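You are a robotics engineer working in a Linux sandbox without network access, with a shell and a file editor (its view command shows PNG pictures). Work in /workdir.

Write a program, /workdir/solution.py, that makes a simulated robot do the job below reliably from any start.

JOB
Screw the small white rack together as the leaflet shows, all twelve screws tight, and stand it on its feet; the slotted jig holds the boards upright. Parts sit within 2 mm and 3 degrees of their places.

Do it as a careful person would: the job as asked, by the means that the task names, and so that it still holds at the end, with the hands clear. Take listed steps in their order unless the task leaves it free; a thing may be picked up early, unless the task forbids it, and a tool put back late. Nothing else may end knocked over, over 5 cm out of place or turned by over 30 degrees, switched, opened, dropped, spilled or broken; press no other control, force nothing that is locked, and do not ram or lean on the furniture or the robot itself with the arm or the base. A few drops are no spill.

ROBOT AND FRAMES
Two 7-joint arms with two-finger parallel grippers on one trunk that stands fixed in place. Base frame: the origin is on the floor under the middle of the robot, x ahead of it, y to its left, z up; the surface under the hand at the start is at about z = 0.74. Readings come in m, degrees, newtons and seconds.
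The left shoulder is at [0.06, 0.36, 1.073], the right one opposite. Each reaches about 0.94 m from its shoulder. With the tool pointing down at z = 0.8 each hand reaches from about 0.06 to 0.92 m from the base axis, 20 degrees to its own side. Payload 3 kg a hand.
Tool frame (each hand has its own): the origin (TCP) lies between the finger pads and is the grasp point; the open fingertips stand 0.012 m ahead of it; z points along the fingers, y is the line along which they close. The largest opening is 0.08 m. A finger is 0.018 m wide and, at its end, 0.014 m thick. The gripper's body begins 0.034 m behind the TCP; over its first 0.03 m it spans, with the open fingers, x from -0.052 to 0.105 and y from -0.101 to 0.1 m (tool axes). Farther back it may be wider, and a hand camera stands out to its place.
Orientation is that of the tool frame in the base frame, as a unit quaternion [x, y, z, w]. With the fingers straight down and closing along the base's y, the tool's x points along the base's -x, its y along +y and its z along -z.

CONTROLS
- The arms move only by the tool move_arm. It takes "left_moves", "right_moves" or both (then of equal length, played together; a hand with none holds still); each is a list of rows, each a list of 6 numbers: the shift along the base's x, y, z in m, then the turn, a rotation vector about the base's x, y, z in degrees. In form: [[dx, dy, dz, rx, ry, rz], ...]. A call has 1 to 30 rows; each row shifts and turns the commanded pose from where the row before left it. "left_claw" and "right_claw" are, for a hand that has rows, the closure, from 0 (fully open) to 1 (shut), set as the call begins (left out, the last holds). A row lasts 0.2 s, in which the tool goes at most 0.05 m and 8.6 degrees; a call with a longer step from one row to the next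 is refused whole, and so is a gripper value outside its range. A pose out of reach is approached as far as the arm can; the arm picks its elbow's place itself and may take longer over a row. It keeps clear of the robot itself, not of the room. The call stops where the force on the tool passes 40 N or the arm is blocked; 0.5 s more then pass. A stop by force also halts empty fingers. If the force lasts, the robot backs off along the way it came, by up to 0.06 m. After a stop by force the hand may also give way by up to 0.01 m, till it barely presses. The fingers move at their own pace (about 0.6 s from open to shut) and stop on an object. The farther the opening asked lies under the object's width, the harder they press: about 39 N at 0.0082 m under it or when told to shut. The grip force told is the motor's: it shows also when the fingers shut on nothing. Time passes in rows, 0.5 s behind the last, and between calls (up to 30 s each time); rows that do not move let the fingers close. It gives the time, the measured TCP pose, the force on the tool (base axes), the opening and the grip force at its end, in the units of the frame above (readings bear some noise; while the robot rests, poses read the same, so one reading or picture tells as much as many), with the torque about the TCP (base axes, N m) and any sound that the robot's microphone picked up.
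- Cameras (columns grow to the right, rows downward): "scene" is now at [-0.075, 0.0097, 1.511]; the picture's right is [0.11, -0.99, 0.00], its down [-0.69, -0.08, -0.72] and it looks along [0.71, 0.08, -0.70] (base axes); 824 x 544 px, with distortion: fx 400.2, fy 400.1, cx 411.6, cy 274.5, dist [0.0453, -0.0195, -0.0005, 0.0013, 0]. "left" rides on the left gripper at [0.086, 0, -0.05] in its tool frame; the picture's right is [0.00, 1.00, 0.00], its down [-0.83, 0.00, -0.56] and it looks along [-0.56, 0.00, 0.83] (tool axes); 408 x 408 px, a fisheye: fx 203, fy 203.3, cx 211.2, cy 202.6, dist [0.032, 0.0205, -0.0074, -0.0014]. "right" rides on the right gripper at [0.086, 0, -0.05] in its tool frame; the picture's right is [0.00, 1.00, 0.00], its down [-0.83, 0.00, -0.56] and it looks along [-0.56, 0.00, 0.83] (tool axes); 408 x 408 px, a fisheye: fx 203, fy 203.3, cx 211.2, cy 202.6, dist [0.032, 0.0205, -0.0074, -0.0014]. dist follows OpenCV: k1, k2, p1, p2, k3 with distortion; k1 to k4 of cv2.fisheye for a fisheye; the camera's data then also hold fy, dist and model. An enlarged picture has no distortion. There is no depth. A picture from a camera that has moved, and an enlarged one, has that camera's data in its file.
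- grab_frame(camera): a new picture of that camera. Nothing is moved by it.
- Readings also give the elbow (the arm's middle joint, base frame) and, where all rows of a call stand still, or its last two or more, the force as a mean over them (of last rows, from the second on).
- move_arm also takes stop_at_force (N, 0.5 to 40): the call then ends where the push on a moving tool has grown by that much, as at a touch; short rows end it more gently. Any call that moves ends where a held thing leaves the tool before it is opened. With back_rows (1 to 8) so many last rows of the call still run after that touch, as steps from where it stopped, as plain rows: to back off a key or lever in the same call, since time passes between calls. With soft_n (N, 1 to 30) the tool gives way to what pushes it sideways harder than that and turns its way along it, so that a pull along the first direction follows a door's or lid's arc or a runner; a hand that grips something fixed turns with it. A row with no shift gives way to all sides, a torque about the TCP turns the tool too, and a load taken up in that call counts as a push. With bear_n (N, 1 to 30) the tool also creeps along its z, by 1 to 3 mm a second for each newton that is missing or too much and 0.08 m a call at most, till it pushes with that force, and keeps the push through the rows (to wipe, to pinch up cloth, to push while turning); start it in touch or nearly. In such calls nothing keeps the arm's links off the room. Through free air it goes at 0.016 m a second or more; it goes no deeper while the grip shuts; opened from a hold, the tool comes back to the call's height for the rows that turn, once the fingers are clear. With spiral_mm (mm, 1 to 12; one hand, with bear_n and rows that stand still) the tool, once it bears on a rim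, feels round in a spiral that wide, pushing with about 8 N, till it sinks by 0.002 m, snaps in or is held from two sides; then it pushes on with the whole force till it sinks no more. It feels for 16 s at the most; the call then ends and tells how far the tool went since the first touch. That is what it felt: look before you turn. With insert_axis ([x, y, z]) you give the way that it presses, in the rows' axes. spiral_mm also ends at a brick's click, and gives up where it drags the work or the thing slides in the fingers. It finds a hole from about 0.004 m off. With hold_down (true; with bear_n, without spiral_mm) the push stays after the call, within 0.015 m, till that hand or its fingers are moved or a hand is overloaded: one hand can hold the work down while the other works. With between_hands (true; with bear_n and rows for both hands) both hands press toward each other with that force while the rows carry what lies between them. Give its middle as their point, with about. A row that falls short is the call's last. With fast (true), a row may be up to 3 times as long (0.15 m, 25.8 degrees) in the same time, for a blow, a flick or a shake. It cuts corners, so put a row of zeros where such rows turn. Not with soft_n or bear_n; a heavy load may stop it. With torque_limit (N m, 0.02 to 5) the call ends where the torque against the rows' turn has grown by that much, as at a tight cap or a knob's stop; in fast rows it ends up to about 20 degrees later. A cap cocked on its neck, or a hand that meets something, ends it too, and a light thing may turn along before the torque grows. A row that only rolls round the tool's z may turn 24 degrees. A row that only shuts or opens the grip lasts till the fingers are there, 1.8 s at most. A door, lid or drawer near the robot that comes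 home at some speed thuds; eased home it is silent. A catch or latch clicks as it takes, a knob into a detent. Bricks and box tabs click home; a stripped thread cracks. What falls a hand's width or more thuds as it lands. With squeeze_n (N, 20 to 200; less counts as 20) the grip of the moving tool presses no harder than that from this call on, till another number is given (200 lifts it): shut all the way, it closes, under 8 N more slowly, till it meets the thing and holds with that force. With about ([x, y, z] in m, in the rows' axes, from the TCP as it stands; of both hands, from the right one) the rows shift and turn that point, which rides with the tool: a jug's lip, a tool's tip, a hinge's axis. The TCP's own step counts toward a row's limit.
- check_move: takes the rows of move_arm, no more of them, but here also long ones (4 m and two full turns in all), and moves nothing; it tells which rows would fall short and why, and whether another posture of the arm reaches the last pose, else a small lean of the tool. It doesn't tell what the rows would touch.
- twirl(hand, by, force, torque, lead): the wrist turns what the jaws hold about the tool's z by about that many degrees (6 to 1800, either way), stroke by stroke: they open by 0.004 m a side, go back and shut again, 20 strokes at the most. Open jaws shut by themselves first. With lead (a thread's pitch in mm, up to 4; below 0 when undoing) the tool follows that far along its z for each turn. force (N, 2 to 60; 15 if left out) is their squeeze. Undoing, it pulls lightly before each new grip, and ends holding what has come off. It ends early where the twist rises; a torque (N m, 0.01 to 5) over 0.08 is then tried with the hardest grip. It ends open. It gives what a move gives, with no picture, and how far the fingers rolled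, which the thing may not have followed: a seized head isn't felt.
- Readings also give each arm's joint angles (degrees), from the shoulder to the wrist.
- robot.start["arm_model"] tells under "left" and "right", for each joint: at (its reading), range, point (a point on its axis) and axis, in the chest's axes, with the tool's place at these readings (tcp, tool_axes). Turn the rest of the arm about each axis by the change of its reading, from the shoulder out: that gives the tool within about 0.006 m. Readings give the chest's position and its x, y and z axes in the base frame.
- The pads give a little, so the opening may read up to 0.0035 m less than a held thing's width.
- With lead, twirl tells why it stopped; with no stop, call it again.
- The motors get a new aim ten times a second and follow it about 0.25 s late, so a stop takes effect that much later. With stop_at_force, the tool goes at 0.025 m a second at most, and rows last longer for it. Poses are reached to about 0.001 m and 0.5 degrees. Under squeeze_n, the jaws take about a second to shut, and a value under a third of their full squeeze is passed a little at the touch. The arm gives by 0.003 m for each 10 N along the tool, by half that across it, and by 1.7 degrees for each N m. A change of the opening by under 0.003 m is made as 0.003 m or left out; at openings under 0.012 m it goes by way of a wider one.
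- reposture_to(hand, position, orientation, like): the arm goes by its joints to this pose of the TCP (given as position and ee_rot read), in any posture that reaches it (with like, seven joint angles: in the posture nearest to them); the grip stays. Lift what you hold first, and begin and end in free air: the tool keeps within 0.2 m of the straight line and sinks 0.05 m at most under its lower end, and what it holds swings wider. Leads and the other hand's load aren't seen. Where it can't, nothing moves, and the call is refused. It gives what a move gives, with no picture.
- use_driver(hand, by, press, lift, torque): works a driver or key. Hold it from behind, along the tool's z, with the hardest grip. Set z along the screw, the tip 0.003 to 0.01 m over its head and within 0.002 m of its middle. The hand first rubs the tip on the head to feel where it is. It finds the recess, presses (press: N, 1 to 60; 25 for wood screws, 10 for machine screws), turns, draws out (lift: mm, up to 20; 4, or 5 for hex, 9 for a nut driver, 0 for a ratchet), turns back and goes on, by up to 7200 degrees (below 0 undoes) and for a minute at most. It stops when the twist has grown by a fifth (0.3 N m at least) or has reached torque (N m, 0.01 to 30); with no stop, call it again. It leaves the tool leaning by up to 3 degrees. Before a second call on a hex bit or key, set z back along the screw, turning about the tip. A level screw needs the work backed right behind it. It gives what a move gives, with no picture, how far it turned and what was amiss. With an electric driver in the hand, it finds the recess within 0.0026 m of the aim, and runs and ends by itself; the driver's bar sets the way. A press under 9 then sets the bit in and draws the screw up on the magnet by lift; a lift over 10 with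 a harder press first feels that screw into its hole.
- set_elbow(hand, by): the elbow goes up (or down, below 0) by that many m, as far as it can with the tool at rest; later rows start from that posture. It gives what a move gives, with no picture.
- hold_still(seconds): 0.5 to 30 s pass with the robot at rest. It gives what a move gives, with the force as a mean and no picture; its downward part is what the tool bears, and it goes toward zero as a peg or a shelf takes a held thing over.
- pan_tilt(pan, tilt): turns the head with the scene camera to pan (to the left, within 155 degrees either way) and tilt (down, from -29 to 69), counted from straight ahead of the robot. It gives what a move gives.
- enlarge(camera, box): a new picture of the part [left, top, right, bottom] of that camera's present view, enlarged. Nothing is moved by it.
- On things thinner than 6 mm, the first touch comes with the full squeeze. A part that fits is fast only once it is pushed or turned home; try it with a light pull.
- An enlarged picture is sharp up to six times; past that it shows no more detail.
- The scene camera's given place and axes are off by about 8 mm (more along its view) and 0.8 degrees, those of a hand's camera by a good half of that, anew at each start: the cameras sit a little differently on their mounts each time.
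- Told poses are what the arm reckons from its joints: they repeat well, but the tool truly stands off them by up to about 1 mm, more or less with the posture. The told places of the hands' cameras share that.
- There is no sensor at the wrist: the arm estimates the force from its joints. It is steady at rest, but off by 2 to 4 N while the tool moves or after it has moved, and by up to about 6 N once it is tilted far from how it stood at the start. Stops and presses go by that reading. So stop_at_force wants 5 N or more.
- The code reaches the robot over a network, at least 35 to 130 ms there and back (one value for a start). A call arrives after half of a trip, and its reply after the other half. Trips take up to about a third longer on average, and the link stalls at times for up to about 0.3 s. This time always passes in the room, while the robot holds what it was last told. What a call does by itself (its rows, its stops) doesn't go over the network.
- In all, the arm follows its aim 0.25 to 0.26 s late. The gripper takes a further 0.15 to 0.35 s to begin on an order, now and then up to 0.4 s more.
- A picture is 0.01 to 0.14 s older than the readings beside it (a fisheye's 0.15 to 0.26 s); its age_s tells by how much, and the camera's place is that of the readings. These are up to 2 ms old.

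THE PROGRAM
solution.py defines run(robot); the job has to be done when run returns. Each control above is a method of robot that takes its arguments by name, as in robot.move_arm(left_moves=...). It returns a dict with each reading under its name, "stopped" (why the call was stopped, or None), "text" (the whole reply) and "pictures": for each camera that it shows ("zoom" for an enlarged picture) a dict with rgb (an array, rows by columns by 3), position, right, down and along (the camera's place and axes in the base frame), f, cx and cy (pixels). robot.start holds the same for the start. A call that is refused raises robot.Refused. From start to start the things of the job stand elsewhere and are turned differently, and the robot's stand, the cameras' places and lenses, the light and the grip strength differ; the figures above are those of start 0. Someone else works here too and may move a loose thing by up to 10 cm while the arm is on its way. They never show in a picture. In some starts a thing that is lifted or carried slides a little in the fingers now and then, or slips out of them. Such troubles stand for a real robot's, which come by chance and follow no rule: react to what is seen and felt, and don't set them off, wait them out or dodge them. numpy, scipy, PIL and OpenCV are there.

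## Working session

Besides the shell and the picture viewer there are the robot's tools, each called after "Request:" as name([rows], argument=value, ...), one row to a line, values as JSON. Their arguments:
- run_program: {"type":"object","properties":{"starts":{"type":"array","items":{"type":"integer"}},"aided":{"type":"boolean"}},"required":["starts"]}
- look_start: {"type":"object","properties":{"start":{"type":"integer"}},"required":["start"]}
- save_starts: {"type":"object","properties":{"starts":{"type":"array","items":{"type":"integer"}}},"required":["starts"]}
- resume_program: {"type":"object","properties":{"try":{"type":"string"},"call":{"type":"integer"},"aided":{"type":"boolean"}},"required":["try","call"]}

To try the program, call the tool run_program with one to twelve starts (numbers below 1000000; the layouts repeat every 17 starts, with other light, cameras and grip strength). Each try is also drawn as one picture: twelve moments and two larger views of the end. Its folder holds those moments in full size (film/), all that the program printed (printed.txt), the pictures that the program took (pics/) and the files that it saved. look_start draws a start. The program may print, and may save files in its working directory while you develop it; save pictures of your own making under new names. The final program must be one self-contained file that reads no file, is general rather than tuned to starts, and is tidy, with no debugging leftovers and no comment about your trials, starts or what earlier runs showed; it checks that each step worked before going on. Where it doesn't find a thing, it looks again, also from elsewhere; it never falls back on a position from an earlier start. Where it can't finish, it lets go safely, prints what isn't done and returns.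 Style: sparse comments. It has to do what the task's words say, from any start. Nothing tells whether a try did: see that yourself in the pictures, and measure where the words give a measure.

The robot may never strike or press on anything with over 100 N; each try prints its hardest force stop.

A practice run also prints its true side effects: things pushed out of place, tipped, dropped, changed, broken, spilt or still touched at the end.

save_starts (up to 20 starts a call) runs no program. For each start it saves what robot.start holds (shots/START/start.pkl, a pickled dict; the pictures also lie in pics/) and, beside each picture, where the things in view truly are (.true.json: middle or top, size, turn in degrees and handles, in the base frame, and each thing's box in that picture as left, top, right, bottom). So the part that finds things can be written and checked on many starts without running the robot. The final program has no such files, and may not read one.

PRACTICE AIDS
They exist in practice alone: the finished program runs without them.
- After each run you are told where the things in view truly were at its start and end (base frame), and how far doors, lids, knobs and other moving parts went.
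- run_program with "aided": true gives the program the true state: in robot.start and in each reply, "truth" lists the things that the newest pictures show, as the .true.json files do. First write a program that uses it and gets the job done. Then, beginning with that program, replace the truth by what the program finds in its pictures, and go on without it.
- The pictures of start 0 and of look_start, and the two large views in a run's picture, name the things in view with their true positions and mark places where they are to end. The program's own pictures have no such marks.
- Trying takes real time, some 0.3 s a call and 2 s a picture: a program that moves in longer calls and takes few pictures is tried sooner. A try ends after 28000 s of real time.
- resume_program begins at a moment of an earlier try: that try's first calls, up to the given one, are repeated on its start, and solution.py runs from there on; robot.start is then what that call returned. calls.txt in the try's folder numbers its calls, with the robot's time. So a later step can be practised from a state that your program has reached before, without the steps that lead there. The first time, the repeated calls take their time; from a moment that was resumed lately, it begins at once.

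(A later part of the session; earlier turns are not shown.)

```bash
cd /workdir; cat src/d_shapes.py src/e_find.py src/e_screws.py
```

```text
# ---------------------------------------------------------------- the things

THICK = 0.014
BOARD_LENGTH, BOARD_WIDTH = 0.17, 0.095
PITCH = 0.1
JIG_HEIGHT, SLOT_DEPTH = 0.04, 0.032
CLEATS = 0.018
PLATE, BLOCK, STAND = 0.008, 0.028, 0.07
DRIVER_HOLE = np.array([0.093, 0.045, PLATE])
HAND_DRIVER = Boxes([(0.088, 0.098), (-0.05, -0.04), (STAND, 0.1)], [(0.08, 0.107), (-0.058, -0.032), (0.095, 0.12)],
                    [(0.076, 0.112), (-0.063, -0.027), (0.115, 0.202)])
SCREW_LENGTH, HEAD_RADIUS, SHANK_RADIUS = 0.03, 0.00385, 0.00175
COUNTERSINK, PILOT = 0.0042, 0.0015
HOLES = np.array([(u, v, 0) for u in (-PITCH, 0, PITCH) for v in (-0.028, 0.028)])


def loop(corners, z=0.0, closed=True):
    """Edges on an upward face, in the form of Boxes.edges."""
    corners = [np.array([*c, z]) for c in corners]
    return np.array([[a, b, Z, Z] for a, b in zip(corners, corners[1:] + corners[:closed])])


def line(a, b):
    return loop([a, b], closed=False)


def rectangle(x, y, z=0.0):
    return loop([(x[0], y[0]), (x[1], y[0]), (x[1], y[1]), (x[0], y[1])], z)


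class Shape:
    """solid: for clearance; outline and stripes (light or dark): to search by; edges and holes: to measure by."""

    def __init__(self, name, solid, outline=np.zeros((0, 4, 3)), edges=None, stripes=None, holes=(), radius=0.0):
        self.name, self.solid, self.outline, self.edges = name, solid, outline, edges
        self.holes, self.radius = np.reshape(holes, (-1, 3)), radius
        self.cues = [('edge', outline[:, :2])] + [(kind, lines[:, :2]) for kind, lines in (stripes or {}).items()]
        if len(holes):
            self.cues.append(('spot', np.stack([self.holes, self.holes + X * 1e-3], 1)))


class Thing:
    def __init__(self, shape, pose):
        self.shape, self.pose = shape, pose

    @property
    def solid(self):
        return self.shape.solid.at(self.pose)

    def corners(self, margin=0.01):
        return self.solid.grown(margin).corners()


def frame_shape(name, hand):
    """Origin on the outer face over the middle rung, x toward the top; the round corner is at y of sign `hand`."""
    def rail(inset):
        side, top, radius = 0.0625 - inset, 0.175 - inset, 0.05 - inset
        arc = [(0.125 + radius * np.sin(a), hand * (0.0125 + radius * np.cos(a))) for a in np.linspace(0, np.pi / 2, 7)]
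        return loop([(-0.132, hand * side), *arc, (top, -hand * side), (-0.132, -hand * side)], closed=False)

    rungs = [line((u + side, -0.0485), (u + side, 0.0485)) for u in (-PITCH, 0, PITCH) for side in (-0.008, 0.008)]
    outline = np.vstack([rail(0), rail(THICK), *rungs])
    depth = (-THICK, 0)
    solid = Boxes([(-0.135, 0.175), (0.0485, 0.0625), depth], [(-0.135, 0.175), (-0.0625, -0.0485), depth],
                  [(0.135, 0.175), (-0.0625, 0.0625), depth],
                  *([(u - 0.008, u + 0.008), (-0.0485, 0.0485), depth] for u in (-PITCH, 0, PITCH)))
    return Shape(name, solid, outline, outline, {'light': rail(THICK / 2)}, HOLES, COUNTERSINK)


def board_shape(name, places):
    """Boards on their long edge, origin in the middle, x along them."""
    length, top = (-BOARD_LENGTH / 2, BOARD_LENGTH / 2), BOARD_WIDTH / 2
    across = [(y - THICK / 2, y + THICK / 2) for y in places]
    solid = Boxes(*([length, y, (-top, top)] for y in across))
    tops = np.vstack([loop([(length[0], y), (length[1], y)], top, False) for y in places])
    return Shape(name, solid, np.vstack([rectangle(length, y, top) for y in across]), solid.edges(), {'light': tops})


def shelves_shape():
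    """The standing boards in the axes of a frame on them, origin in the middle of their upper ends."""
    across, wide = [(u - THICK / 2, u + THICK / 2) for u in (-PITCH, 0, PITCH)], (-BOARD_WIDTH / 2, BOARD_WIDTH / 2)
    edges = Boxes(*([u, wide, (-0.08, 0)] for u in across)).edges()
    shape = Shape('boards', Boxes(*([u, wide, (-BOARD_LENGTH, 0)] for u in across)),
                  np.vstack([rectangle(u, wide) for u in across]), edges[edges[:, :2, 2].max(1) > -0.01])
    shape.holes, shape.radius = HOLES, PILOT
    return shape


def jig_shape():
    """Origin in the middle of the top, slots along x."""
    solid = Boxes([(-0.06, 0.06), (-0.135, 0.135), (-JIG_HEIGHT, 0)])
    slots = np.vstack([rectangle((-0.049, 0.049), (y - 0.0085, y + 0.0085)) for y in (-PITCH, 0, PITCH)])
    shade = np.vstack([line((-0.045, y), (0.045, y)) for y in (-PITCH, 0, PITCH)])
    return Shape('jig', solid, np.vstack([rectangle((-0.06, 0.06), (-0.135, 0.135)), slots]),
                 np.vstack([solid.edges(), slots]), {'dark': shade})


def holder_shape():
    """Origin on the table under the middle, x toward the drivers."""
    block, stand = [(-0.1375, -0.0025), (-0.09, 0.09)], [(0.061, 0.125), (-0.08, 0.08)]
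    solid = Boxes([(-0.145, 0.145), (-0.09, 0.09), (0, PLATE)], [*block, (PLATE, BLOCK)], [*stand, (PLATE, STAND)])
    holes = [(-0.07 + 0.045 * i, 0.045 * j, BLOCK) for i in (-1, 0, 1) for j in (-1.5, -0.5, 0.5, 1.5)]
    around = np.array([-0.005, 0.005])
    return Shape('holder', solid, np.vstack([rectangle(*block, BLOCK), rectangle(*stand, STAND)]), solid.edges(),
                 {'orange': rectangle(DRIVER_HOLE[0] + around, DRIVER_HOLE[1] + around, 0.17)}, holes, 0.00225)


def driver_shape():
    """The electric driver, origin at the tip of its bit, z toward the handle."""
    body = Boxes([(-0.021, 0.021), (-0.021, 0.021), (0.112, 0.22)])
    way_bar = Boxes([(-0.033, 0.022), (-0.008, 0.008), (0.094, 0.111)])
    solid = body + way_bar + Boxes([(-0.017, 0.017)] * 2 + [(0.084, 0.112)], [(-0.004, 0.004)] * 2 + [(0, 0.084)])
    return Shape('driver', solid, rectangle((-0.021, 0.021), (-0.021, 0.021), 0.22), body.edges(),
                 {'orange': rectangle((-0.012, 0.012), (-0.012, 0.012), 0.22)})


FRAMES = frame_shape('first frame', -1), frame_shape('second frame', 1)
BOARD, BOARDS = board_shape('board', [0]), board_shape('boards', [-0.05, 0, 0.05])
SHELVES, JIG, HOLDER, DRIVER = shelves_shape(), jig_shape(), holder_shape(), driver_shape()
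SCREW = Shape('screw', Boxes([(-HEAD_RADIUS, HEAD_RADIUS)] * 2 + [(-0.003, 0)],
                             [(-SHANK_RADIUS, SHANK_RADIUS)] * 2 + [(-SCREW_LENGTH, -0.003)]))
LADDER = Shape('frame', Boxes(), FRAMES[0].outline[abs(FRAMES[0].outline[:, :2, 0]).max(1) < 0.135], None,
               {'light': np.vstack([line((-0.13, v), (0.13, v)) for v in (-0.0555, 0.0555)])}, HOLES)


# ---------------------------------------------------------------- finding and measuring

def cue_map(kind, views, points):
    """How clearly each point of a plane shows an edge (as a doubled angle), a stripe, a spot or orange."""
    pitch = np.linalg.norm(points[0, 1] - points[0, 0])
    total, count = np.zeros(points.shape[:2] + (2,), np.float32), np.zeros(points.shape[:2], np.float32)
    for view in views:
        plan, seen = view.plan(points), view.sees(points, 6)
        if kind == 'edge':
            plan = cv2.GaussianBlur(plan, (0, 0), 0.7)
            gx, gy = (cv2.Sobel(plan, cv2.CV_32F, *order, scale=1 / 8) for order in ((1, 0), (0, 1)))
            xx, yy, xy = (gx * gx).sum(2), (gy * gy).sum(2), (gx * gy).sum(2)
            total += np.dstack([xx - yy, 2 * xy]) * (seen / (xx + yy + 0.07 ** 2))[..., None]
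        elif kind == 'orange':
            total[..., 0] += np.clip((plan[..., 0] - plan[..., 1] - 0.45) / 0.15, 0, 1) * seen
        else:
            window = np.ones((2 * int((0.007 if kind == 'spot' else 0.017) / pitch) + 1,) * 2, np.uint8)
            if kind == 'light':
                relief = cv2.morphologyEx(plan[..., 2], cv2.MORPH_TOPHAT, window)
            else:
                relief = cv2.morphologyEx(plan.mean(2), cv2.MORPH_BLACKHAT, window)
            total[..., 0] += np.minimum(relief / 0.4, 1) * seen
        count += seen
    return total / np.maximum(count, 1)[..., None]


def stencil(kind, lines, side):
    """The pattern that lines (in pixels from the middle) leave on a cue map, less its surroundings."""
    image = np.zeros((2 * side + 1, 2 * side + 1, 2), np.float32)
    for a, b in lines:
        length = np.linalg.norm(b - a)
        x, y = np.round(np.linspace(a, b, 1 + int(2 * length))[:, :2] + side).astype(int).T
        value = -level(2 * heading(b - a)) if kind == 'edge' else X
        np.add.at(image, (y, x), value[:2] * length / len(x))
    blur = {'edge': 3.5, 'spot': 3.5, 'orange': 30}.get(kind, 7)
    return cv2.GaussianBlur(image, (0, 0), 0.8) - 0.8 * cv2.GaussianBlur(image, (0, 0), blur)


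def search(shape, views, centre, half, yaws, pitch=0.002, count=1):
    """The best flat poses, with their scores, of a shape whose origin is near `centre`, at that height."""
    side = int(np.linalg.norm(shape.outline[:, :2, :2], axis=2).max() / pitch) + 12
    layers = []
    for kind, lines in shape.cues:
        weight = pitch / np.linalg.norm(lines[:, 1] - lines[:, 0], axis=1).sum() / len(shape.cues)
        for z in np.unique(lines[:, 0, 2]):
            points = grid(Pose(centre + Z * z), np.add(half, side * pitch), pitch)
            layers.append((kind, lines[lines[:, 0, 2] == z] / pitch, cue_map(kind, views, points) * weight))
    best = turns = None
    for yaw in yaws:
        score = sum(cv2.matchTemplate(np.float32(cues), stencil(kind, lines @ spin(Z * yaw).T, side), cv2.TM_CCORR)
                    for kind, lines, cues in layers)
        if best is None:
            best, turns = score, np.full(score.shape, float(yaw))
        turns[score > best] = yaw
        best = np.maximum(best, score)
    found = []
    for _ in range(count):
        row, column = np.unravel_index(best.argmax(), best.shape)
        x, y = centre[:2] + (np.array([column, row]) - (np.array(best.shape[::-1]) - 1) / 2) * pitch
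        found.append((Pose.flat(x, y, centre[2], turns[row, column]), float(best[row, column])))
        cv2.circle(best, (int(column), int(row)), int(0.06 / pitch), -1, -1)
    return found


def locate(shape, views, centre, half, yaw=0, turn=90, count=3):
    """A coarse search, then a fine one at the likeliest places; gives poses and scores, the best first."""
    rough = search(shape, views, centre, half, yaw + np.arange(-turn, turn + 1, 4.0), 0.004, count)
    fine = [search(shape, views, pose.p, (0.01, 0.01), pose.yaw + np.array([-3, -1, 1, 3]))[0] for pose, _ in rough]
    return sorted(fine, key=lambda found: -found[1])


def identify_frame(views, pose):
    """Which frame has its holes at the pose, and its pose the right way round."""
    def likeness(choice):
        rail = choice[0].cues[1][1]
        points = np.linspace(rail[:, 0], rail[:, 1], 200).reshape(-1, 3)
        points = choice[1](points[points[:, 0] > 0.14])
        tones = [view.sample(view.project(points[view.sees(points)])[None])[0, :, 2]
                 for view in views if view.sees(points).any()]
        return np.mean(np.concatenate(tones)) if tones else 0.0

    return max(itertools.product(FRAMES, (pose, pose.turned(spin(Z * 180)))), key=likeness)


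def edge_marks(view, shape, pose, reach, cover=Boxes(), spacing=0.004):
    """Points of the shape's visible edges, with the edge found beside each in the picture."""
    eye = pose.local(view.pose.p)
    points, ways = [], []
    for a, b, *normals in shape.edges:
        if max(unit(eye - (a + b) / 2) @ normal for normal in normals) > 0.03:
            count = max(1, int(np.linalg.norm(b - a) / spacing))
            points.append(a + (b - a) * (np.arange(count)[:, None] + 0.5) / count)
            ways.append(np.tile(unit(b - a), (count, 1)))
    return trace(view, pose, np.vstack(points), np.vstack(ways), reach, shape.solid.at(pose) + cover)


def trace(view, pose, points, ways, reach, cover, dark=False):
    """Find the edges that run along `ways` beside the points; with `dark`, those that are dark on one given side."""
    keep = view.sees(pose(points), 5) & ~cover.hide(view.pose.p, pose(points))
    if not keep.any():
        return None
    points, ways = points[keep], ways[keep]
    pixels, scale = view.project(pose(points)), view.scale(pose(points))
    along = unit(view.project(pose(points + ways * 1e-3)) - pixels)
    across = along[:, ::-1] * [-1, 1]
    span = np.maximum(reach * scale, 2.5)
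    offsets = np.linspace(-1.25, 1.25, 41) * span[:, None]
    line = pixels[:, None] + offsets[..., None] * across[:, None]
    half = np.maximum(span / 16, 0.8)[:, None, None] * across[:, None]
    slope = sum(view.sample(line + side + half) - view.sample(line + side - half)
                for side in (along[:, None] * k for k in (-2, -1, 0, 1, 2))) / 5
    slope = np.maximum(slope.mean(2), 0) if dark else np.linalg.norm(slope, axis=2)
    peak = 1 + (slope * np.exp(-0.7 * (offsets / span[:, None]) ** 2))[:, 1:-1].argmax(1)
    rows = np.arange(len(peak))
    left, top, right = (slope[rows, peak + k] for k in (-1, 0, 1))
    shift = offsets[rows, peak] + span / 16 * np.clip((right - left) / (4 * top - 2 * left - 2 * right + 1e-9), -1, 1)
    weight = np.clip(top / 0.2, 0, 1) * (top > 0.05)
    return points, pixels + shift[:, None] * across, across / scale[:, None], weight


def find_hole(view, pose, radius, reach):
    """The pixel of the middle of a dark disc near the origin of a pose, on its xy plane, or None."""
    pitch = radius / 8
    points = grid(pose, reach + 2 * radius, pitch)
    if not view.sees(pose(np.array([[1, 0, 0], [-1, 0, 0], [0, 1, 0], [0, -1, 0]]) * radius * 1.3)).all():
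        return None
    plan = view.plan(points).mean(2)
    y, x = np.mgrid[-14:15, -14:15]
    distance = np.hypot(x, y)
    inner, outer = distance < 7.5, (distance > 9) & (distance < 13)
    match = cv2.matchTemplate(plan, np.float32(outer / outer.sum() - inner / inner.sum()), cv2.TM_CCORR)
    _, contrast, _, place = cv2.minMaxLoc(match)
    if contrast < 0.3:
        return None
    middle = np.array(place) + 14.0
    light = np.exp(plan)
    angles = np.linspace(0, 2 * np.pi, 40, endpoint=False)
    spokes, radii = np.c_[np.cos(angles), np.sin(angles)], np.linspace(4, 12, 33)
    for _ in range(2):
        profile = view.sample(middle + spokes[:, None] * radii[:, None], light)
        slope = np.maximum(np.diff(profile, axis=1), 0) ** 2 + 1e-9
        rim = slope @ (radii[1:] + radii[:-1]) / 2 / slope.sum(1)
        circle = least_squares(lambda v: spokes @ v[:2] + v[2] - rim, [0, 0, 8], loss='cauchy', f_scale=0.3)
        middle = middle + circle.x[:2]
    if abs(circle.x[2] - 8) > 2 or np.median(abs(circle.fun)) > 0.6:
        return None
    return view.project(pose([*((middle - (np.array(plan.shape) - 1) / 2) * pitch), 0]))


def hole_marks(view, shape, pose, reach, cover=Boxes()):
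    """Like edge_marks, two marks for each hole that shows."""
    marks = []
    for hole in shape.holes[~cover.hide(view.pose.p, pose(shape.holes))]:
        pixel = find_hole(view, pose @ Pose(hole), shape.radius, reach)
        if pixel is not None:
            marks += [(hole, pixel, axis / view.scale(pose(hole)), 1.0) for axis in np.eye(2)]
    return tuple(map(np.array, zip(*marks))) if marks else None


def misfit(view, marks, pose):
    points, pixels, across, _ = marks
    return ((view.project(pose(points)) - pixels) * across).sum(1)


def freedom(pose, shifts=(), turns=()):
    """Unit steps of a pose along and about directions of the base frame."""
    return np.array([np.r_[way @ pose.R * 1e-3, 0, 0, 0] for way in shifts]
                    + [np.r_[0, 0, 0, way @ pose.R * 0.5] for way in turns])


FREE = np.diag([1e-3] * 3 + [0.5] * 3)
FLAT, LEVEL = FREE[[0, 1, 5]], FREE[[0, 1, 2, 5]]


def refine(shape, views, pose, free=FLAT, reaches=(0.006, 0.003, 0.0015, 0.001), marker=edge_marks, cover=Boxes()):
    """Fit the pose to the pictures; gives it with the share of marks that agree, and their number."""
    share, agreed = 0.0, 0
    for reach in reaches:
        seen = [(view, marks) for view in views if (marks := marker(view, shape, pose, reach, cover))]
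        if not seen:
            return pose, 0.0, 0
        weight = np.concatenate([marks[3] for _, marks in seen])

        def errors(change):
            moved = pose.nudged(change @ free)
            return np.r_[np.concatenate([misfit(view, marks, moved) for view, marks in seen]) * weight / reach,
                         change * 2e-5 / reach]

        fit = least_squares(errors, np.zeros(len(free)), loss='cauchy', f_scale=0.25, max_nfev=12)
        pose = pose.nudged(fit.x @ free)
        good = (weight > 0) & (abs(fit.fun[:len(weight)]) < 0.5 * weight)
        share, agreed = good.mean(), int(good.sum())
    return pose, share, agreed


# ---------------------------------------------------------------- seeing screws

TIP = np.array([0, 0, -SCREW_LENGTH])


def screw_at(head, tip):
    return Pose(head, spin_between(Z, np.subtract(head, tip) + 1e-9))


def screw_marks(view, shape, pose, reach, cover=Boxes()):
    """Marks on a screw's silhouette: the rim of the head, both sides of the shank and the tip."""
    eye = unit(pose.local(view.pose.p))
    side = unit(np.cross(Z, eye) + 1e-9)
    far = np.cross(Z, side) * np.sign(eye[2])
    points, outward = [], []
    for angle in np.radians(np.arange(-75, 76, 15)):
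        spoke = far * np.cos(angle) + side * np.sin(angle)
        normal = np.cross(eye, np.cross(Z, spoke))
        points.append(spoke * HEAD_RADIUS - Z * 0.0005 * (eye[2] < 0))
        outward.append(normal * np.sign(normal @ (spoke + Z * 0.3)))
    slant = np.sqrt(1 - eye[2] ** 2)
    for depth, sign in itertools.product(np.arange(0.005, 0.026, 0.002), (-1, 1)):
        if depth * slant > HEAD_RADIUS * abs(eye[2]) + 0.001:
            points.append(side * sign * SHANK_RADIUS - Z * depth)
            outward.append(side * sign)
    if slant > 0.4:
        points += [TIP + Z * 0.0005] * 2
        outward += [eye * eye[2] - Z] * 2
    return trace(view, pose, np.array(points), unit(np.cross(outward, -eye)), reach, cover, dark=True)


def darkness(view, points, pitch):
    plan = view.plan(points).mean(2)
    window = cv2.getStructuringElement(cv2.MORPH_ELLIPSE, (int(0.011 / pitch) | 1,) * 2)
    return np.clip((cv2.morphologyEx(plan, cv2.MORPH_BLACKHAT, window) - 0.15) / 0.5, 0, 1)


def screw_stencil(yaw, pitch):
    """A lying screw from above with its head in the middle, less its surroundings."""
    side = int(0.036 / pitch)
    y, x = np.mgrid[-side:side + 1, -side:side + 1] * pitch
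    along, across = np.moveaxis(np.dstack([x, y]) @ spin(Z * yaw)[:2, :2], 2, 0)
    radius = np.interp(along, [-0.0008, 0, 0.001, 0.004, 0.025, SCREW_LENGTH],
                       [-1e-3, HEAD_RADIUS, HEAD_RADIUS, SHANK_RADIUS, SHANK_RADIUS, 0], right=-1e-3)
    body = np.float32(np.clip((radius - abs(across)) / pitch + 0.5, 0, 1) * (1 + (along < 0.004)))
    return (body - 0.7 * cv2.GaussianBlur(body, (0, 0), 0.002 / pitch)) / body.sum()


def lying_screws(views, centre, half, cover, pitch=0.0008):
    """Likely poses of screws that lie on the level of `centre`, with their scores."""
    points = grid(Pose(centre + Z * 0.0027), np.add(half, 0.036), pitch)
    total, count = np.zeros((2,) + points.shape[:2], np.float32)
    for view in views:
        hidden = cover.hide(view.pose.p, points[::3, ::3].reshape(-1, 3)).reshape(points[::3, ::3].shape[:2])
        seen = view.sees(points, 4) & ~np.kron(hidden, np.ones((3, 3), bool))[:len(points), :points.shape[1]]
        total += darkness(view, points, pitch) * seen
        count += seen
    yaws = np.arange(0, 360, 7.5)
    scores = np.array([cv2.matchTemplate(total / np.maximum(count, 1), screw_stencil(yaw, pitch), cv2.TM_CCORR)
                       for yaw in yaws])
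    best = scores.max(0)
    side = (len(points) - len(best)) // 2
    found = []
    for row, column in zip(*np.nonzero((best > 0.25) & (best >= cv2.dilate(best, np.ones((7, 7)))))):
        head, way = points[row + side, column + side], level(yaws[scores[:, row, column].argmax()])
        found.append((screw_at(head + Z * 0.001, head + way * SCREW_LENGTH - Z * 0.002), best[row, column]))
    return found


def likeness(views, pose, cover=Boxes(), unseen=0.0):
    """How much darker than their surroundings the parts of a screw at this pose are, from 0 to 1."""
    total, count = np.zeros((2, 10))
    for view in views:
        eye = unit(pose.local(view.pose.p))
        side, slant = unit(np.cross(Z, eye) + 1e-9), max(np.sqrt(1 - eye[2] ** 2), 0.3)
        pairs = [(sign * side * inner - Z * depth, sign * side * outer - Z * depth) for sign in (-1, 1)
                 for depth, inner, outer in ((0.0007, 0.0027, 0.0055), (0.009, 0, 0.0034), (0.016, 0, 0.0034), (0.024, 0, 0.003))]
        pairs += [(-Z * 0.001, Z * (HEAD_RADIUS * abs(eye[2]) + 0.002) / slant), (TIP + Z * 0.004, TIP - Z * 0.003 / slant)]
        points = pose(np.array(pairs))
        seen = (view.sees(points) & ~cover.hide(view.pose.p, points[:, 0])[:, None]).all(1)
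        tones = view.sample(view.project(points)).mean(2)
        total += np.clip((tones[:, 1] - tones[:, 0]) / 0.45, 0, 1) * seen
        count += seen
    weight = np.array([2, 1, 1, 1, 2, 1, 1, 1, 2, 2])
    return np.where(count > 0, total / np.maximum(count, 1), unseen) @ weight / weight.sum()


def fit_screw(views, pose, cover=Boxes(), free=FREE[:5], reaches=(0.003, 0.0015, 0.0008), unseen=0.0):
    """The pose that fits the views best, with its likeness."""
    near = [view for view in views if view.sees(pose(TIP / 2))]
    fitted = refine(SCREW, near, pose, free, reaches, screw_marks, cover)[0]
    return fitted, likeness(near, fitted, cover, unseen) * (fitted.apart(pose)[0] < 0.012)


def overlap(screw, other):
    """The share of a screw's length that runs inside another."""
    distances = np.linalg.norm(screw(np.linspace(0, TIP, 11))[:, None] - other(np.linspace(0, TIP, 31)), axis=2)
    return (distances.min(1) < 0.003).mean()


def head_shows(views, head, cover=Boxes()):
    """How clearly the dark head of an upright screw shows at a place, from 0 to 1."""
    spokes = np.array([level(yaw) for yaw in range(0, 360, 20)])
    shares = []
    for view in views:
        if view.sees(head + spokes * 0.007).all() and not cover.hide(view.pose.p, head[None])[0]:
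            inner, outer = view.sample(view.project(head + spokes * np.array([0.0022, 0.0065])[:, None, None])).mean(2)
            shares.append((np.median(outer) - inner > 0.35).mean())
    return np.mean(shares) if shares else 0.0
```

```bash
cd /workdir; cat src/f_bench.py src/g_stock.py
```

```text
# ---------------------------------------------------------------- the bench

def viewpoint(target, yaw, tilt, ahead, distance):
    """The tool pose whose camera has the target `ahead` degrees before the tool's axis."""
    return Pose.holding(CAMERA.p + spin(-Y * ahead) @ Z * distance, target, attitude(yaw, tilt))


class Bench:
    """The robot, what is known of the things, and moves that keep clear of them."""

    def __init__(self, robot):
        self.robot, self.state = robot, robot.start
        self.lens = dict(robot.start['pictures'])
        self.left, self.right = Arm(self, 'left'), Arm(self, 'right')
        self.scene_fix = Pose()
        self.table, self.table_front = 0.74, 0.4
        self.things = []

    def call(self, name, **arguments):
        try:
            reply = getattr(self.robot, name)(**arguments)
        except self.robot.Refused as refusal:
            raise Trouble(f'{name} was refused: {refusal}') from None
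        if 'left_position' in reply:
            self.state = reply
        return reply

    def enlarge(self, camera, pixels, pad):
        size = np.array(self.lens[camera]['rgb'].shape[1::-1], float)
        low, high = np.clip(pixels.min(0) - pad, 0, size), np.clip(pixels.max(0) + pad, 0, size)
        half = size / 2 * np.clip(((high - low) / size).max(), 1 / 6, 1)
        middle = np.clip((low + high) / 2, half, size - half)
        box = [int(round(v)) for v in (*(middle - half), *(middle + half))]
        return self.call('enlarge', camera=camera, box=box)['pictures']['zoom']

    def scene(self, points):
        lens = self.lens['scene']
        local = (np.reshape(points, (-1, 3)) - lens['position']) @ np.c_[lens['right'], lens['down'], lens['along']]
        view = View(self.enlarge('scene', np.array([lens['cx'], lens['cy']]) + lens['f'] * local[:, :2] / local[:, 2:], 8))
        view.pose = view.pose @ self.scene_fix
        return view

    def overview(self):
        return [self.scene([(x, y, self.table + 0.04) for x in (0.5, 1.0) for y in span])
                for span in ((-0.1, 0.68), (-0.6, 0.18))]

    def obstacles(self, without=()):
        boxes = Boxes([(self.table_front - 0.01, 1.5), (-0.9, 0.9), (self.table - 0.04, self.table)])
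        for thing in self.things:
            if thing not in (*without, self.left.held, self.right.held):
                boxes += thing.solid
        return boxes

    def other(self, arm):
        return self.left if arm is self.right else self.right

    def room(self, arm, poses, boxes, width=None, start=None):
        """The least gap along the poses, from the joints `start` or in easy postures; -1 where the arm can't follow."""
        least, last = 1.0, start
        for pose in poses:
            joints = arm.links.easy(pose) if start is None else arm.links.nearest(pose, last)
            if joints is None or last is not None and abs(joints - last).max() > 45:
                return -1.0
            last = joints
            least = min(least, (arm.hand(pose, width) + arm.links.boxes(joints)).gap(boxes))
            if least < -0.005:
                break
        return least

    def headroom(self, arm, pose, boxes, width=None):
        """The least gap of the hand and arm on their way straight down to a pose."""
        column = [pose + Z * z for z in np.arange(0, 0.2, 0.015)]
        hands = sum((arm.hand(above, width, load=False) for above in column), Boxes())
        return min(hands.gap(boxes), self.room(arm, column[::4], boxes, width))

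    def route(self, arm, start, goal, width=None, margin=0.01, without=()):
        """Poses that lead up, across and down to the goal, as low as is clear; or None."""
        boxes = self.obstacles(without) + self.other(arm).body()
        ends = [arm.links.easy(pose, 0) for pose in (start, goal)]
        if ends[1] is None:
            return None
        halfway = arm.links.frames((ends[0] + ends[1]) / 2)[-1] if ends[0] is not None else None
        for back, z in itertools.product((0, 0.08, 0.16), [0, *np.arange(self.table + 0.04, 1.25, 0.025)]):
            up, down = (pose.at_height(max(z, pose.p[2])) for pose in (start, goal))
            if z and z < min(start.p[2], goal.p[2]):
                continue
            way = [up, down]
            if back or halfway is not None and abs(ends[0] - ends[1])[6] > 100:
                R = halfway.R if halfway is not None else goal.R
                way.insert(1, Pose((up.p + down.p) / 2 - X * back, R))
            across = [pose for a, b in zip(way, way[1:]) for pose in a.toward(b, 0.025, 10)]
            if self.room(arm, [up] + across, boxes, width) >= margin:
                return [pose for pose, before in zip(way + [goal], [start] + way) if max(pose.apart(before)) > 1e-4]
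        return None

    def swing(self, arm, goal, margin=0.02):
        """Go by the joints, from and to as low above the ends as is clear, for a change of posture."""
        boxes = self.obstacles() + self.other(arm).body()
        for rise, drop in sorted(itertools.product(np.arange(0, 0.25, 0.04), repeat=2), key=sum):
            up, down = arm.aim + Z * rise, goal + Z * drop
            first, last = arm.links.nearest(up, arm.joints), arm.links.easy(down)
            if last is None:
                last = next(iter(arm.links.roomy(down)), None)
            if first is None or last is None:
                continue
            if all((arm.hand(arm.links.frames(joints)[-1]) + arm.links.boxes(joints)).gap(boxes) > margin
                   for joints in np.linspace(first, last, 25)):
                if rise:
                    arm.move(up)
                arm.reposture(down, last)
                return
        raise Trouble(f'no clear way for the {arm.side} hand')

    def travel(self, arm, goal, width=None, margin=0.01, without=(), **options):
        arm.raise_elbow()
        way = None if arm.flipped else self.route(arm, arm.aim, goal, max(arm.width, width or 0), margin, without)
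        if way is None:
            self.swing(arm, goal)
        arm.move(*way or [goal], width=width, **options)
        if arm.told.apart(goal)[0] > 0.002:
            arm.aim = arm.told
            arm.move(goal, **options)

    def park(self, arm):
        place = Pose((0.42, 0.52 if arm is self.left else -0.44, 1.06), attitude())
        if arm.aim.apart(place)[0] > 0.01:
            self.travel(arm, place)

    def take_stance(self, arm, target, stance, width=None):
        """Bring the camera to a stance (yaw, tilt, ahead, distance, sideways) toward the target, if it can get there."""
        yaw, tilt, ahead, distance, sideways = stance
        bearing = heading(target - arm.links.shoulder) / 2
        for more in (0, 8, 16):
            pose = viewpoint(target, bearing + yaw, tilt + more, ahead, distance) + level(bearing + 90) * sideways
            if self.room(arm, [pose], self.obstacles() + self.other(arm).body(), OPEN) > 0.02:
                self.travel(arm, pose, width, 0.02, rest=2)
                return True
        return False

    def survey(self, arm, target, points, stances, width=None):
        views = [arm.look(points) for stance in stances if self.take_stance(arm, target, stance, width)]
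        if not views:
            raise Trouble(f'the {arm.side} camera cannot get a view')
        return views

    def touch(self, arm, place, yaw):
        """The height at which the shut fingers meet a firm surface near the place."""
        for tilt in (0, 10, 20):
            R = attitude(yaw, tilt)
            above = Pose(place + Z * (0.012 + reach_down(R)), R)
            if arm.links.easy(above - Z * 0.02) is not None:
                break
        self.travel(arm, above + Z * 0.015, width=0)
        arm.move(above, step=0.008, rest=1)
        if not arm.move(above - Z * 0.024, step=0.003, feel=True, stop_at_force=6):
            raise Trouble('nothing was felt where the frame was seen')
        height = arm.exact().p[2] - reach_down(R)
        arm.move(above + Z * 0.03)
        return height

    def calibrate(self, arm, frame):
        """Find the hand camera's true mount from the holes of a frame and a touch on it; gives the frame's pose."""
        shape = FRAMES[0]
        first = self.survey(arm, frame.p, frame.p + [(x, y, 0) for x in (-0.15, 0.15) for y in (-0.22, 0.22)],
                            [(0, 10, 15, 0.28, 0)])
        frame = locate(LADDER, first, frame.p, (0.11, 0.11), frame.yaw, 32)[0][0]
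        views = self.survey(arm, frame.p, frame(HOLES * [1.15, 1.5, 1]), [
            (0, 10, 20, 0.22, 0), (50, 10, 28, 0.26, 0), (0, 15, 20, 0.24, -0.07), (-50, 10, 28, 0.26, 0),
            (0, 15, 20, 0.24, 0.07), (0, -5, 45, 0.32, 0), (0, 25, -5, 0.32, 0), (0, 38, 5, 0.22, 0)])
        seen = [(view, marks) for view in views if (marks := hole_marks(view, shape, frame, 0.018))]
        if len(seen) < 5:
            raise Trouble('too few views of the frame to calibrate on')
        units = np.array([1e-3] * 3 + [0.1] * 3)

        def errors(change, height):
            for view, _ in seen:
                view.pose = view.tool @ CAMERA.nudged(change[:6] * units)
            moved = frame.nudged(change[6:] * units)
            return np.r_[np.concatenate([misfit(view, marks, moved) for view, marks in seen]) * 1e3,
                         change[:6] * 0.01, change[9:11] * 0.05, [(moved.p[2] - height) * 1e3] * 8 if height else []]

        fit = least_squares(errors, np.zeros(12), loss='soft_l1', f_scale=0.2, args=(None,))
        if np.percentile(abs(fit.fun), 85) > 0.4:
            raise Trouble('the views of the frame disagree')
        middle = frame.nudged(fit.x[6:] * units).p
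        height = self.touch(arm, middle, 0)
        self.note('touch', (height - middle[2]) * 1e3)
        if abs(height - middle[2]) > 0.007:
            raise Trouble('the frame is not where it was')
        fit = least_squares(errors, fit.x, loss='soft_l1', f_scale=0.2, args=(height,))
        arm.mount = CAMERA.nudged(fit.x[:6] * units)
        return frame.nudged(fit.x[6:] * units)

    def calibrate_scene(self, frame):
        """Correct the scene camera's pose by a frame whose true pose is known."""
        view = self.scene(frame(HOLES * 1.6))
        marks = hole_marks(view, FRAMES[0], locate(LADDER, [view], frame.p, (0.04, 0.04), frame.yaw, 8, 1)[0][0], 0.01)
        if marks is None or len(marks[0]) < 8:
            return
        told, units = view.pose, np.array([0.008] * 3 + [0.8] * 3)

        def errors(change):
            view.pose = told.nudged(change * units)
            return np.r_[misfit(view, marks, frame) / 3e-4, change]

        self.scene_fix = self.scene_fix.nudged(least_squares(errors, np.zeros(6), loss='soft_l1', f_scale=3).x * units)

    def persist(self, step, *arguments, tries=4):
        """Do a step, and after a trouble do it again from where things are."""
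        for attempt in range(1, tries + 1):
            try:
                return step(*arguments)
            except Trouble as trouble:
                if attempt == tries:
                    raise
                self.note(f'{trouble}; trying again')

    def note(self, *words):
        print(f'{self.state["t"]:6.1f}', *words, flush=True)


# ---------------------------------------------------------------- taking stock

FROM_ABOVE, FROM_CLOSE, FROM_AFAR = (0, 15, 10, 0.26, 0), (0, 15, -3, 0.17, 0), (0, 20, 10, 0.38, 0)


def block(name, *spans, pose=Pose()):
    return Thing(Shape(name, Boxes(*spans)), pose)


def facing(pose, yaw):
    """Of a symmetric thing's two poses, the one that heads nearer to the yaw."""
    return pose if abs(wrap(pose.yaw - yaw)) <= 90 else pose.turned(spin(Z * 180))


class Workshop(Bench):
    """Finds the things and keeps track of them."""

    def __init__(self, robot):
        super().__init__(robot)
        self.loose, self.tight, self.jig_home, self.jig_free = [], [], None, False

    def clear_view(self):
        for arm in sorted((self.left, self.right), key=lambda arm: abs(arm.told.p[1])):
            self.park(arm)
        return self.overview()

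    def find(self, shape, views, height, turn=90, count=3):
        found = locate(shape, views, np.array([0.75, 0.05, self.table + height]), (0.25, 0.6), turn=turn, count=count)
        if found[0][1] < 0.25:
            raise Trouble(f'cannot find the {shape.name}')
        return [pose for pose, _ in found]

    def find_frames(self, views):
        first, *others = self.find(LADDER, views, 0.02, count=5)
        second = next((pose for pose in others if pose.apart(first)[0] > 0.13), None)
        if second is None:
            raise Trouble('cannot find both frames')
        return sorted((first, second), key=lambda pose: abs(pose.p[1]))

    def find_table_front(self, views, limit):
        """The first long edge of the table top that lies nearer than the limit."""
        points = grid(Pose((limit - 0.1, 0, self.table)), (0.1, 0.35), 0.002)
        strength = cue_map('edge', views, points)[..., 0].mean(0)
        columns = np.nonzero(strength > 0.6 * strength.max())[0]
        return points[0, columns[-1], 0]

    def calibrate_arm(self, arm):
        top = self.table
        self.things = [block('unknown', [(0.55, 1.1), (-0.5, 0.65), (top, top + 0.11)],
                             [(0.78, 1.1), (-0.45, 0.3), (top, top + 0.23)])]
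        views = self.clear_view()
        near, far = self.find_frames(views)
        holder = self.find(HOLDER, views, 0, turn=30)[0]
        self.things = [block('unknown', [(0.5, 1.1), (-0.6, 0.65), (top, top + 0.015)],
                             [(near.p[0] + 0.05, 1.1), (-0.6, 0.65), (top, top + 0.045)],
                             [(0.55, 1.1), (far.p[1] + 0.05, 0.7), (top, top + 0.11)],
                             [(holder.p[0] + 0.04, 1.1), (-0.7, holder.p[1] + 0.1), (top, top + 0.23)])]
        frame = self.calibrate(arm, near)
        self.park(arm)
        return frame

    def calibrate_cameras(self):
        self.call('pan_tilt', pan=0, tilt=45)
        self.lens['scene'] = self.call('grab_frame', camera='scene')['pictures']['scene']
        poses = [self.persist(self.calibrate_arm, arm) for arm in (self.left, self.right)]
        self.table = np.mean([pose.p[2] for pose in poses]) - THICK
        self.calibrate_scene(poses[1])

    def take_stock(self):
        views, top = self.clear_view(), self.table
        self.frames = [Thing(shape, pose.at_height(top + height))
                       for shape, pose, height in zip(FRAMES, self.find_frames(views), (THICK, CLEATS + THICK))]
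        self.jig = Thing(JIG, self.find(JIG, views, JIG_HEIGHT)[0])
        self.holder = Thing(HOLDER, self.find(HOLDER, views, 0, turn=30)[0])
        self.driver = Thing(DRIVER, self.holder.pose @ Pose(DRIVER_HOLE))
        self.hand_driver = Thing(Shape('hand driver', HAND_DRIVER), self.holder.pose)
        boards = self.find(BOARDS, views, 0.008 + BOARD_WIDTH / 2)[0]
        self.boards = [Thing(BOARD, boards @ Pose(Y * y)) for y in (-0.05, 0, 0.05)]
        self.table_front = self.find_table_front(views, min(thing.corners(0)[:, 0].min()
                                                            for thing in (self.holder, self.jig)) - 0.02)
        insert = block('insert', [(-0.15, 0.15), (-0.24, 0.1), (-0.056, -0.047)], pose=boards)
        self.things = [*self.frames, self.jig, self.holder, self.driver, self.hand_driver, *self.boards, insert,
                       self.backdrop(self.jig, 0.5, 0), self.backdrop(self.frames[1], 0.1, 0.3)]
        middle = (self.holder.corners(0)[:, 1].max() + insert.corners(0)[:, 1].min()) / 2
        self.work_place = Pose((self.table_front + 0.085, middle + 0.02, top + JIG_HEIGHT))

    def backdrop(self, thing, right, left):
        """The space behind a thing, where the leaflet leans."""
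        x = max(thing.corners(0)[:, 0].max(), self.holder.corners(0)[:, 0].max()) + 0.035
        y = thing.corners(0)[:, 1]
        return block('backdrop', [(0, 0.3), (y.min() - right, y.max() + left), (0, 0.32)],
                     pose=Pose((x, 0, self.table), spin(Y * 20)))

    def others(self, *things):
        return self.obstacles(things)

    def measure(self, thing, pose, views, free, reach):
        """How well the views bear out a thing near a pose (0: not at all), and the pose. Holes count before edges."""
        shape, cover, support = thing.shape, self.others(thing), 0
        for arm in (self.left, self.right):
            cover += arm.hand(arm.told, load=arm.held is not thing)
        if shape not in FRAMES or self.loose:
            fitted, share, count = refine(shape, views, pose, free, (reach, 0.003, 0.0015, 0.001), cover=cover)
            self.note('edges', shape.name, count, round(share, 2), fitted.p.round(4), spin_of(fitted.R).round(2))
            if count >= 40 and share > 0.4:
                support, pose = count, fitted
        if len(shape.holes) and not (shape in FRAMES and self.loose):
            rough = pose if support else refine(shape, views, pose, FLAT, (reach,), hole_marks)[0]
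            fitted, share, count = refine(shape, views, rough, free, (0.003, 0.002), hole_marks)
            self.note('holes', shape.name, count, round(share, 2), fitted.p.round(4), spin_of(fitted.R).round(2))
            if count >= 8 and share > 0.7:
                support, pose = support + 10 * count, fitted
        return support, pose

    def fit(self, thing, views, free=LEVEL, reach=0.006):
        """Update a thing's pose from the views, if they bear it out."""
        support, thing.pose = self.measure(thing, thing.pose, views, free, reach)
        return support > 0

    def glance(self, arm, thing):
        """Close pictures of a thing from where the hand is."""
        if thing.shape in (*FRAMES, SHELVES):
            return [arm.look(thing.pose(rectangle((u - 0.014, u + 0.014), (-0.055, 0.055))[:, 0])) for u in (-PITCH, 0, PITCH)]
        if thing is arm.held and thing.shape is BOARD:
            return [arm.look(thing.pose(Boxes([span, (-0.012, 0.012), (0.04, 0.055)]).corners()))
                    for span in ((-0.09, -0.03), (0.03, 0.09))]
        return [arm.look(thing.corners(0.015))]

    def check_grip(self, arm, free):
        """Measure how the held thing sits in the fingers."""
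        thing = arm.held
        views = self.glance(arm, thing)
        thing.pose = views[0].tool @ arm.grip
        if not self.fit(thing, views, free):
            return False
        arm.grip = views[0].tool.inverse() @ thing.pose
        return True

    def relocate(self, thing, views):
        """Search around where a thing was; of like-looking places the best borne out one counts."""
        last = thing.pose
        found = locate(LADDER if thing.shape in FRAMES else thing.shape, views, last.p, (0.13, 0.13), last.yaw, 40)
        support, pose = max((self.measure(thing, facing(pose, last.yaw), views, FLAT, 0.01) for pose, _ in found),
                            key=lambda measured: measured[0])
        if support:
            thing.pose = pose

    def sight(self, arm, thing, stance, free=LEVEL, width=None):
        """Measure a thing with the hand's camera, searching for it if it has moved; gives the views."""
        for attempt in range(4):
            if attempt == 2:
                self.relocate(thing, self.clear_view())
            elif attempt:
                self.take_stance(arm, thing.pose.p, FROM_AFAR, width)
                self.relocate(thing, [arm.look(thing.corners(0.08))])
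            if self.take_stance(arm, thing.pose.p, stance, width) and self.fit(thing, views := self.glance(arm, thing), free):
                return views
        raise Trouble(f'cannot find the {thing.shape.name} again')
```

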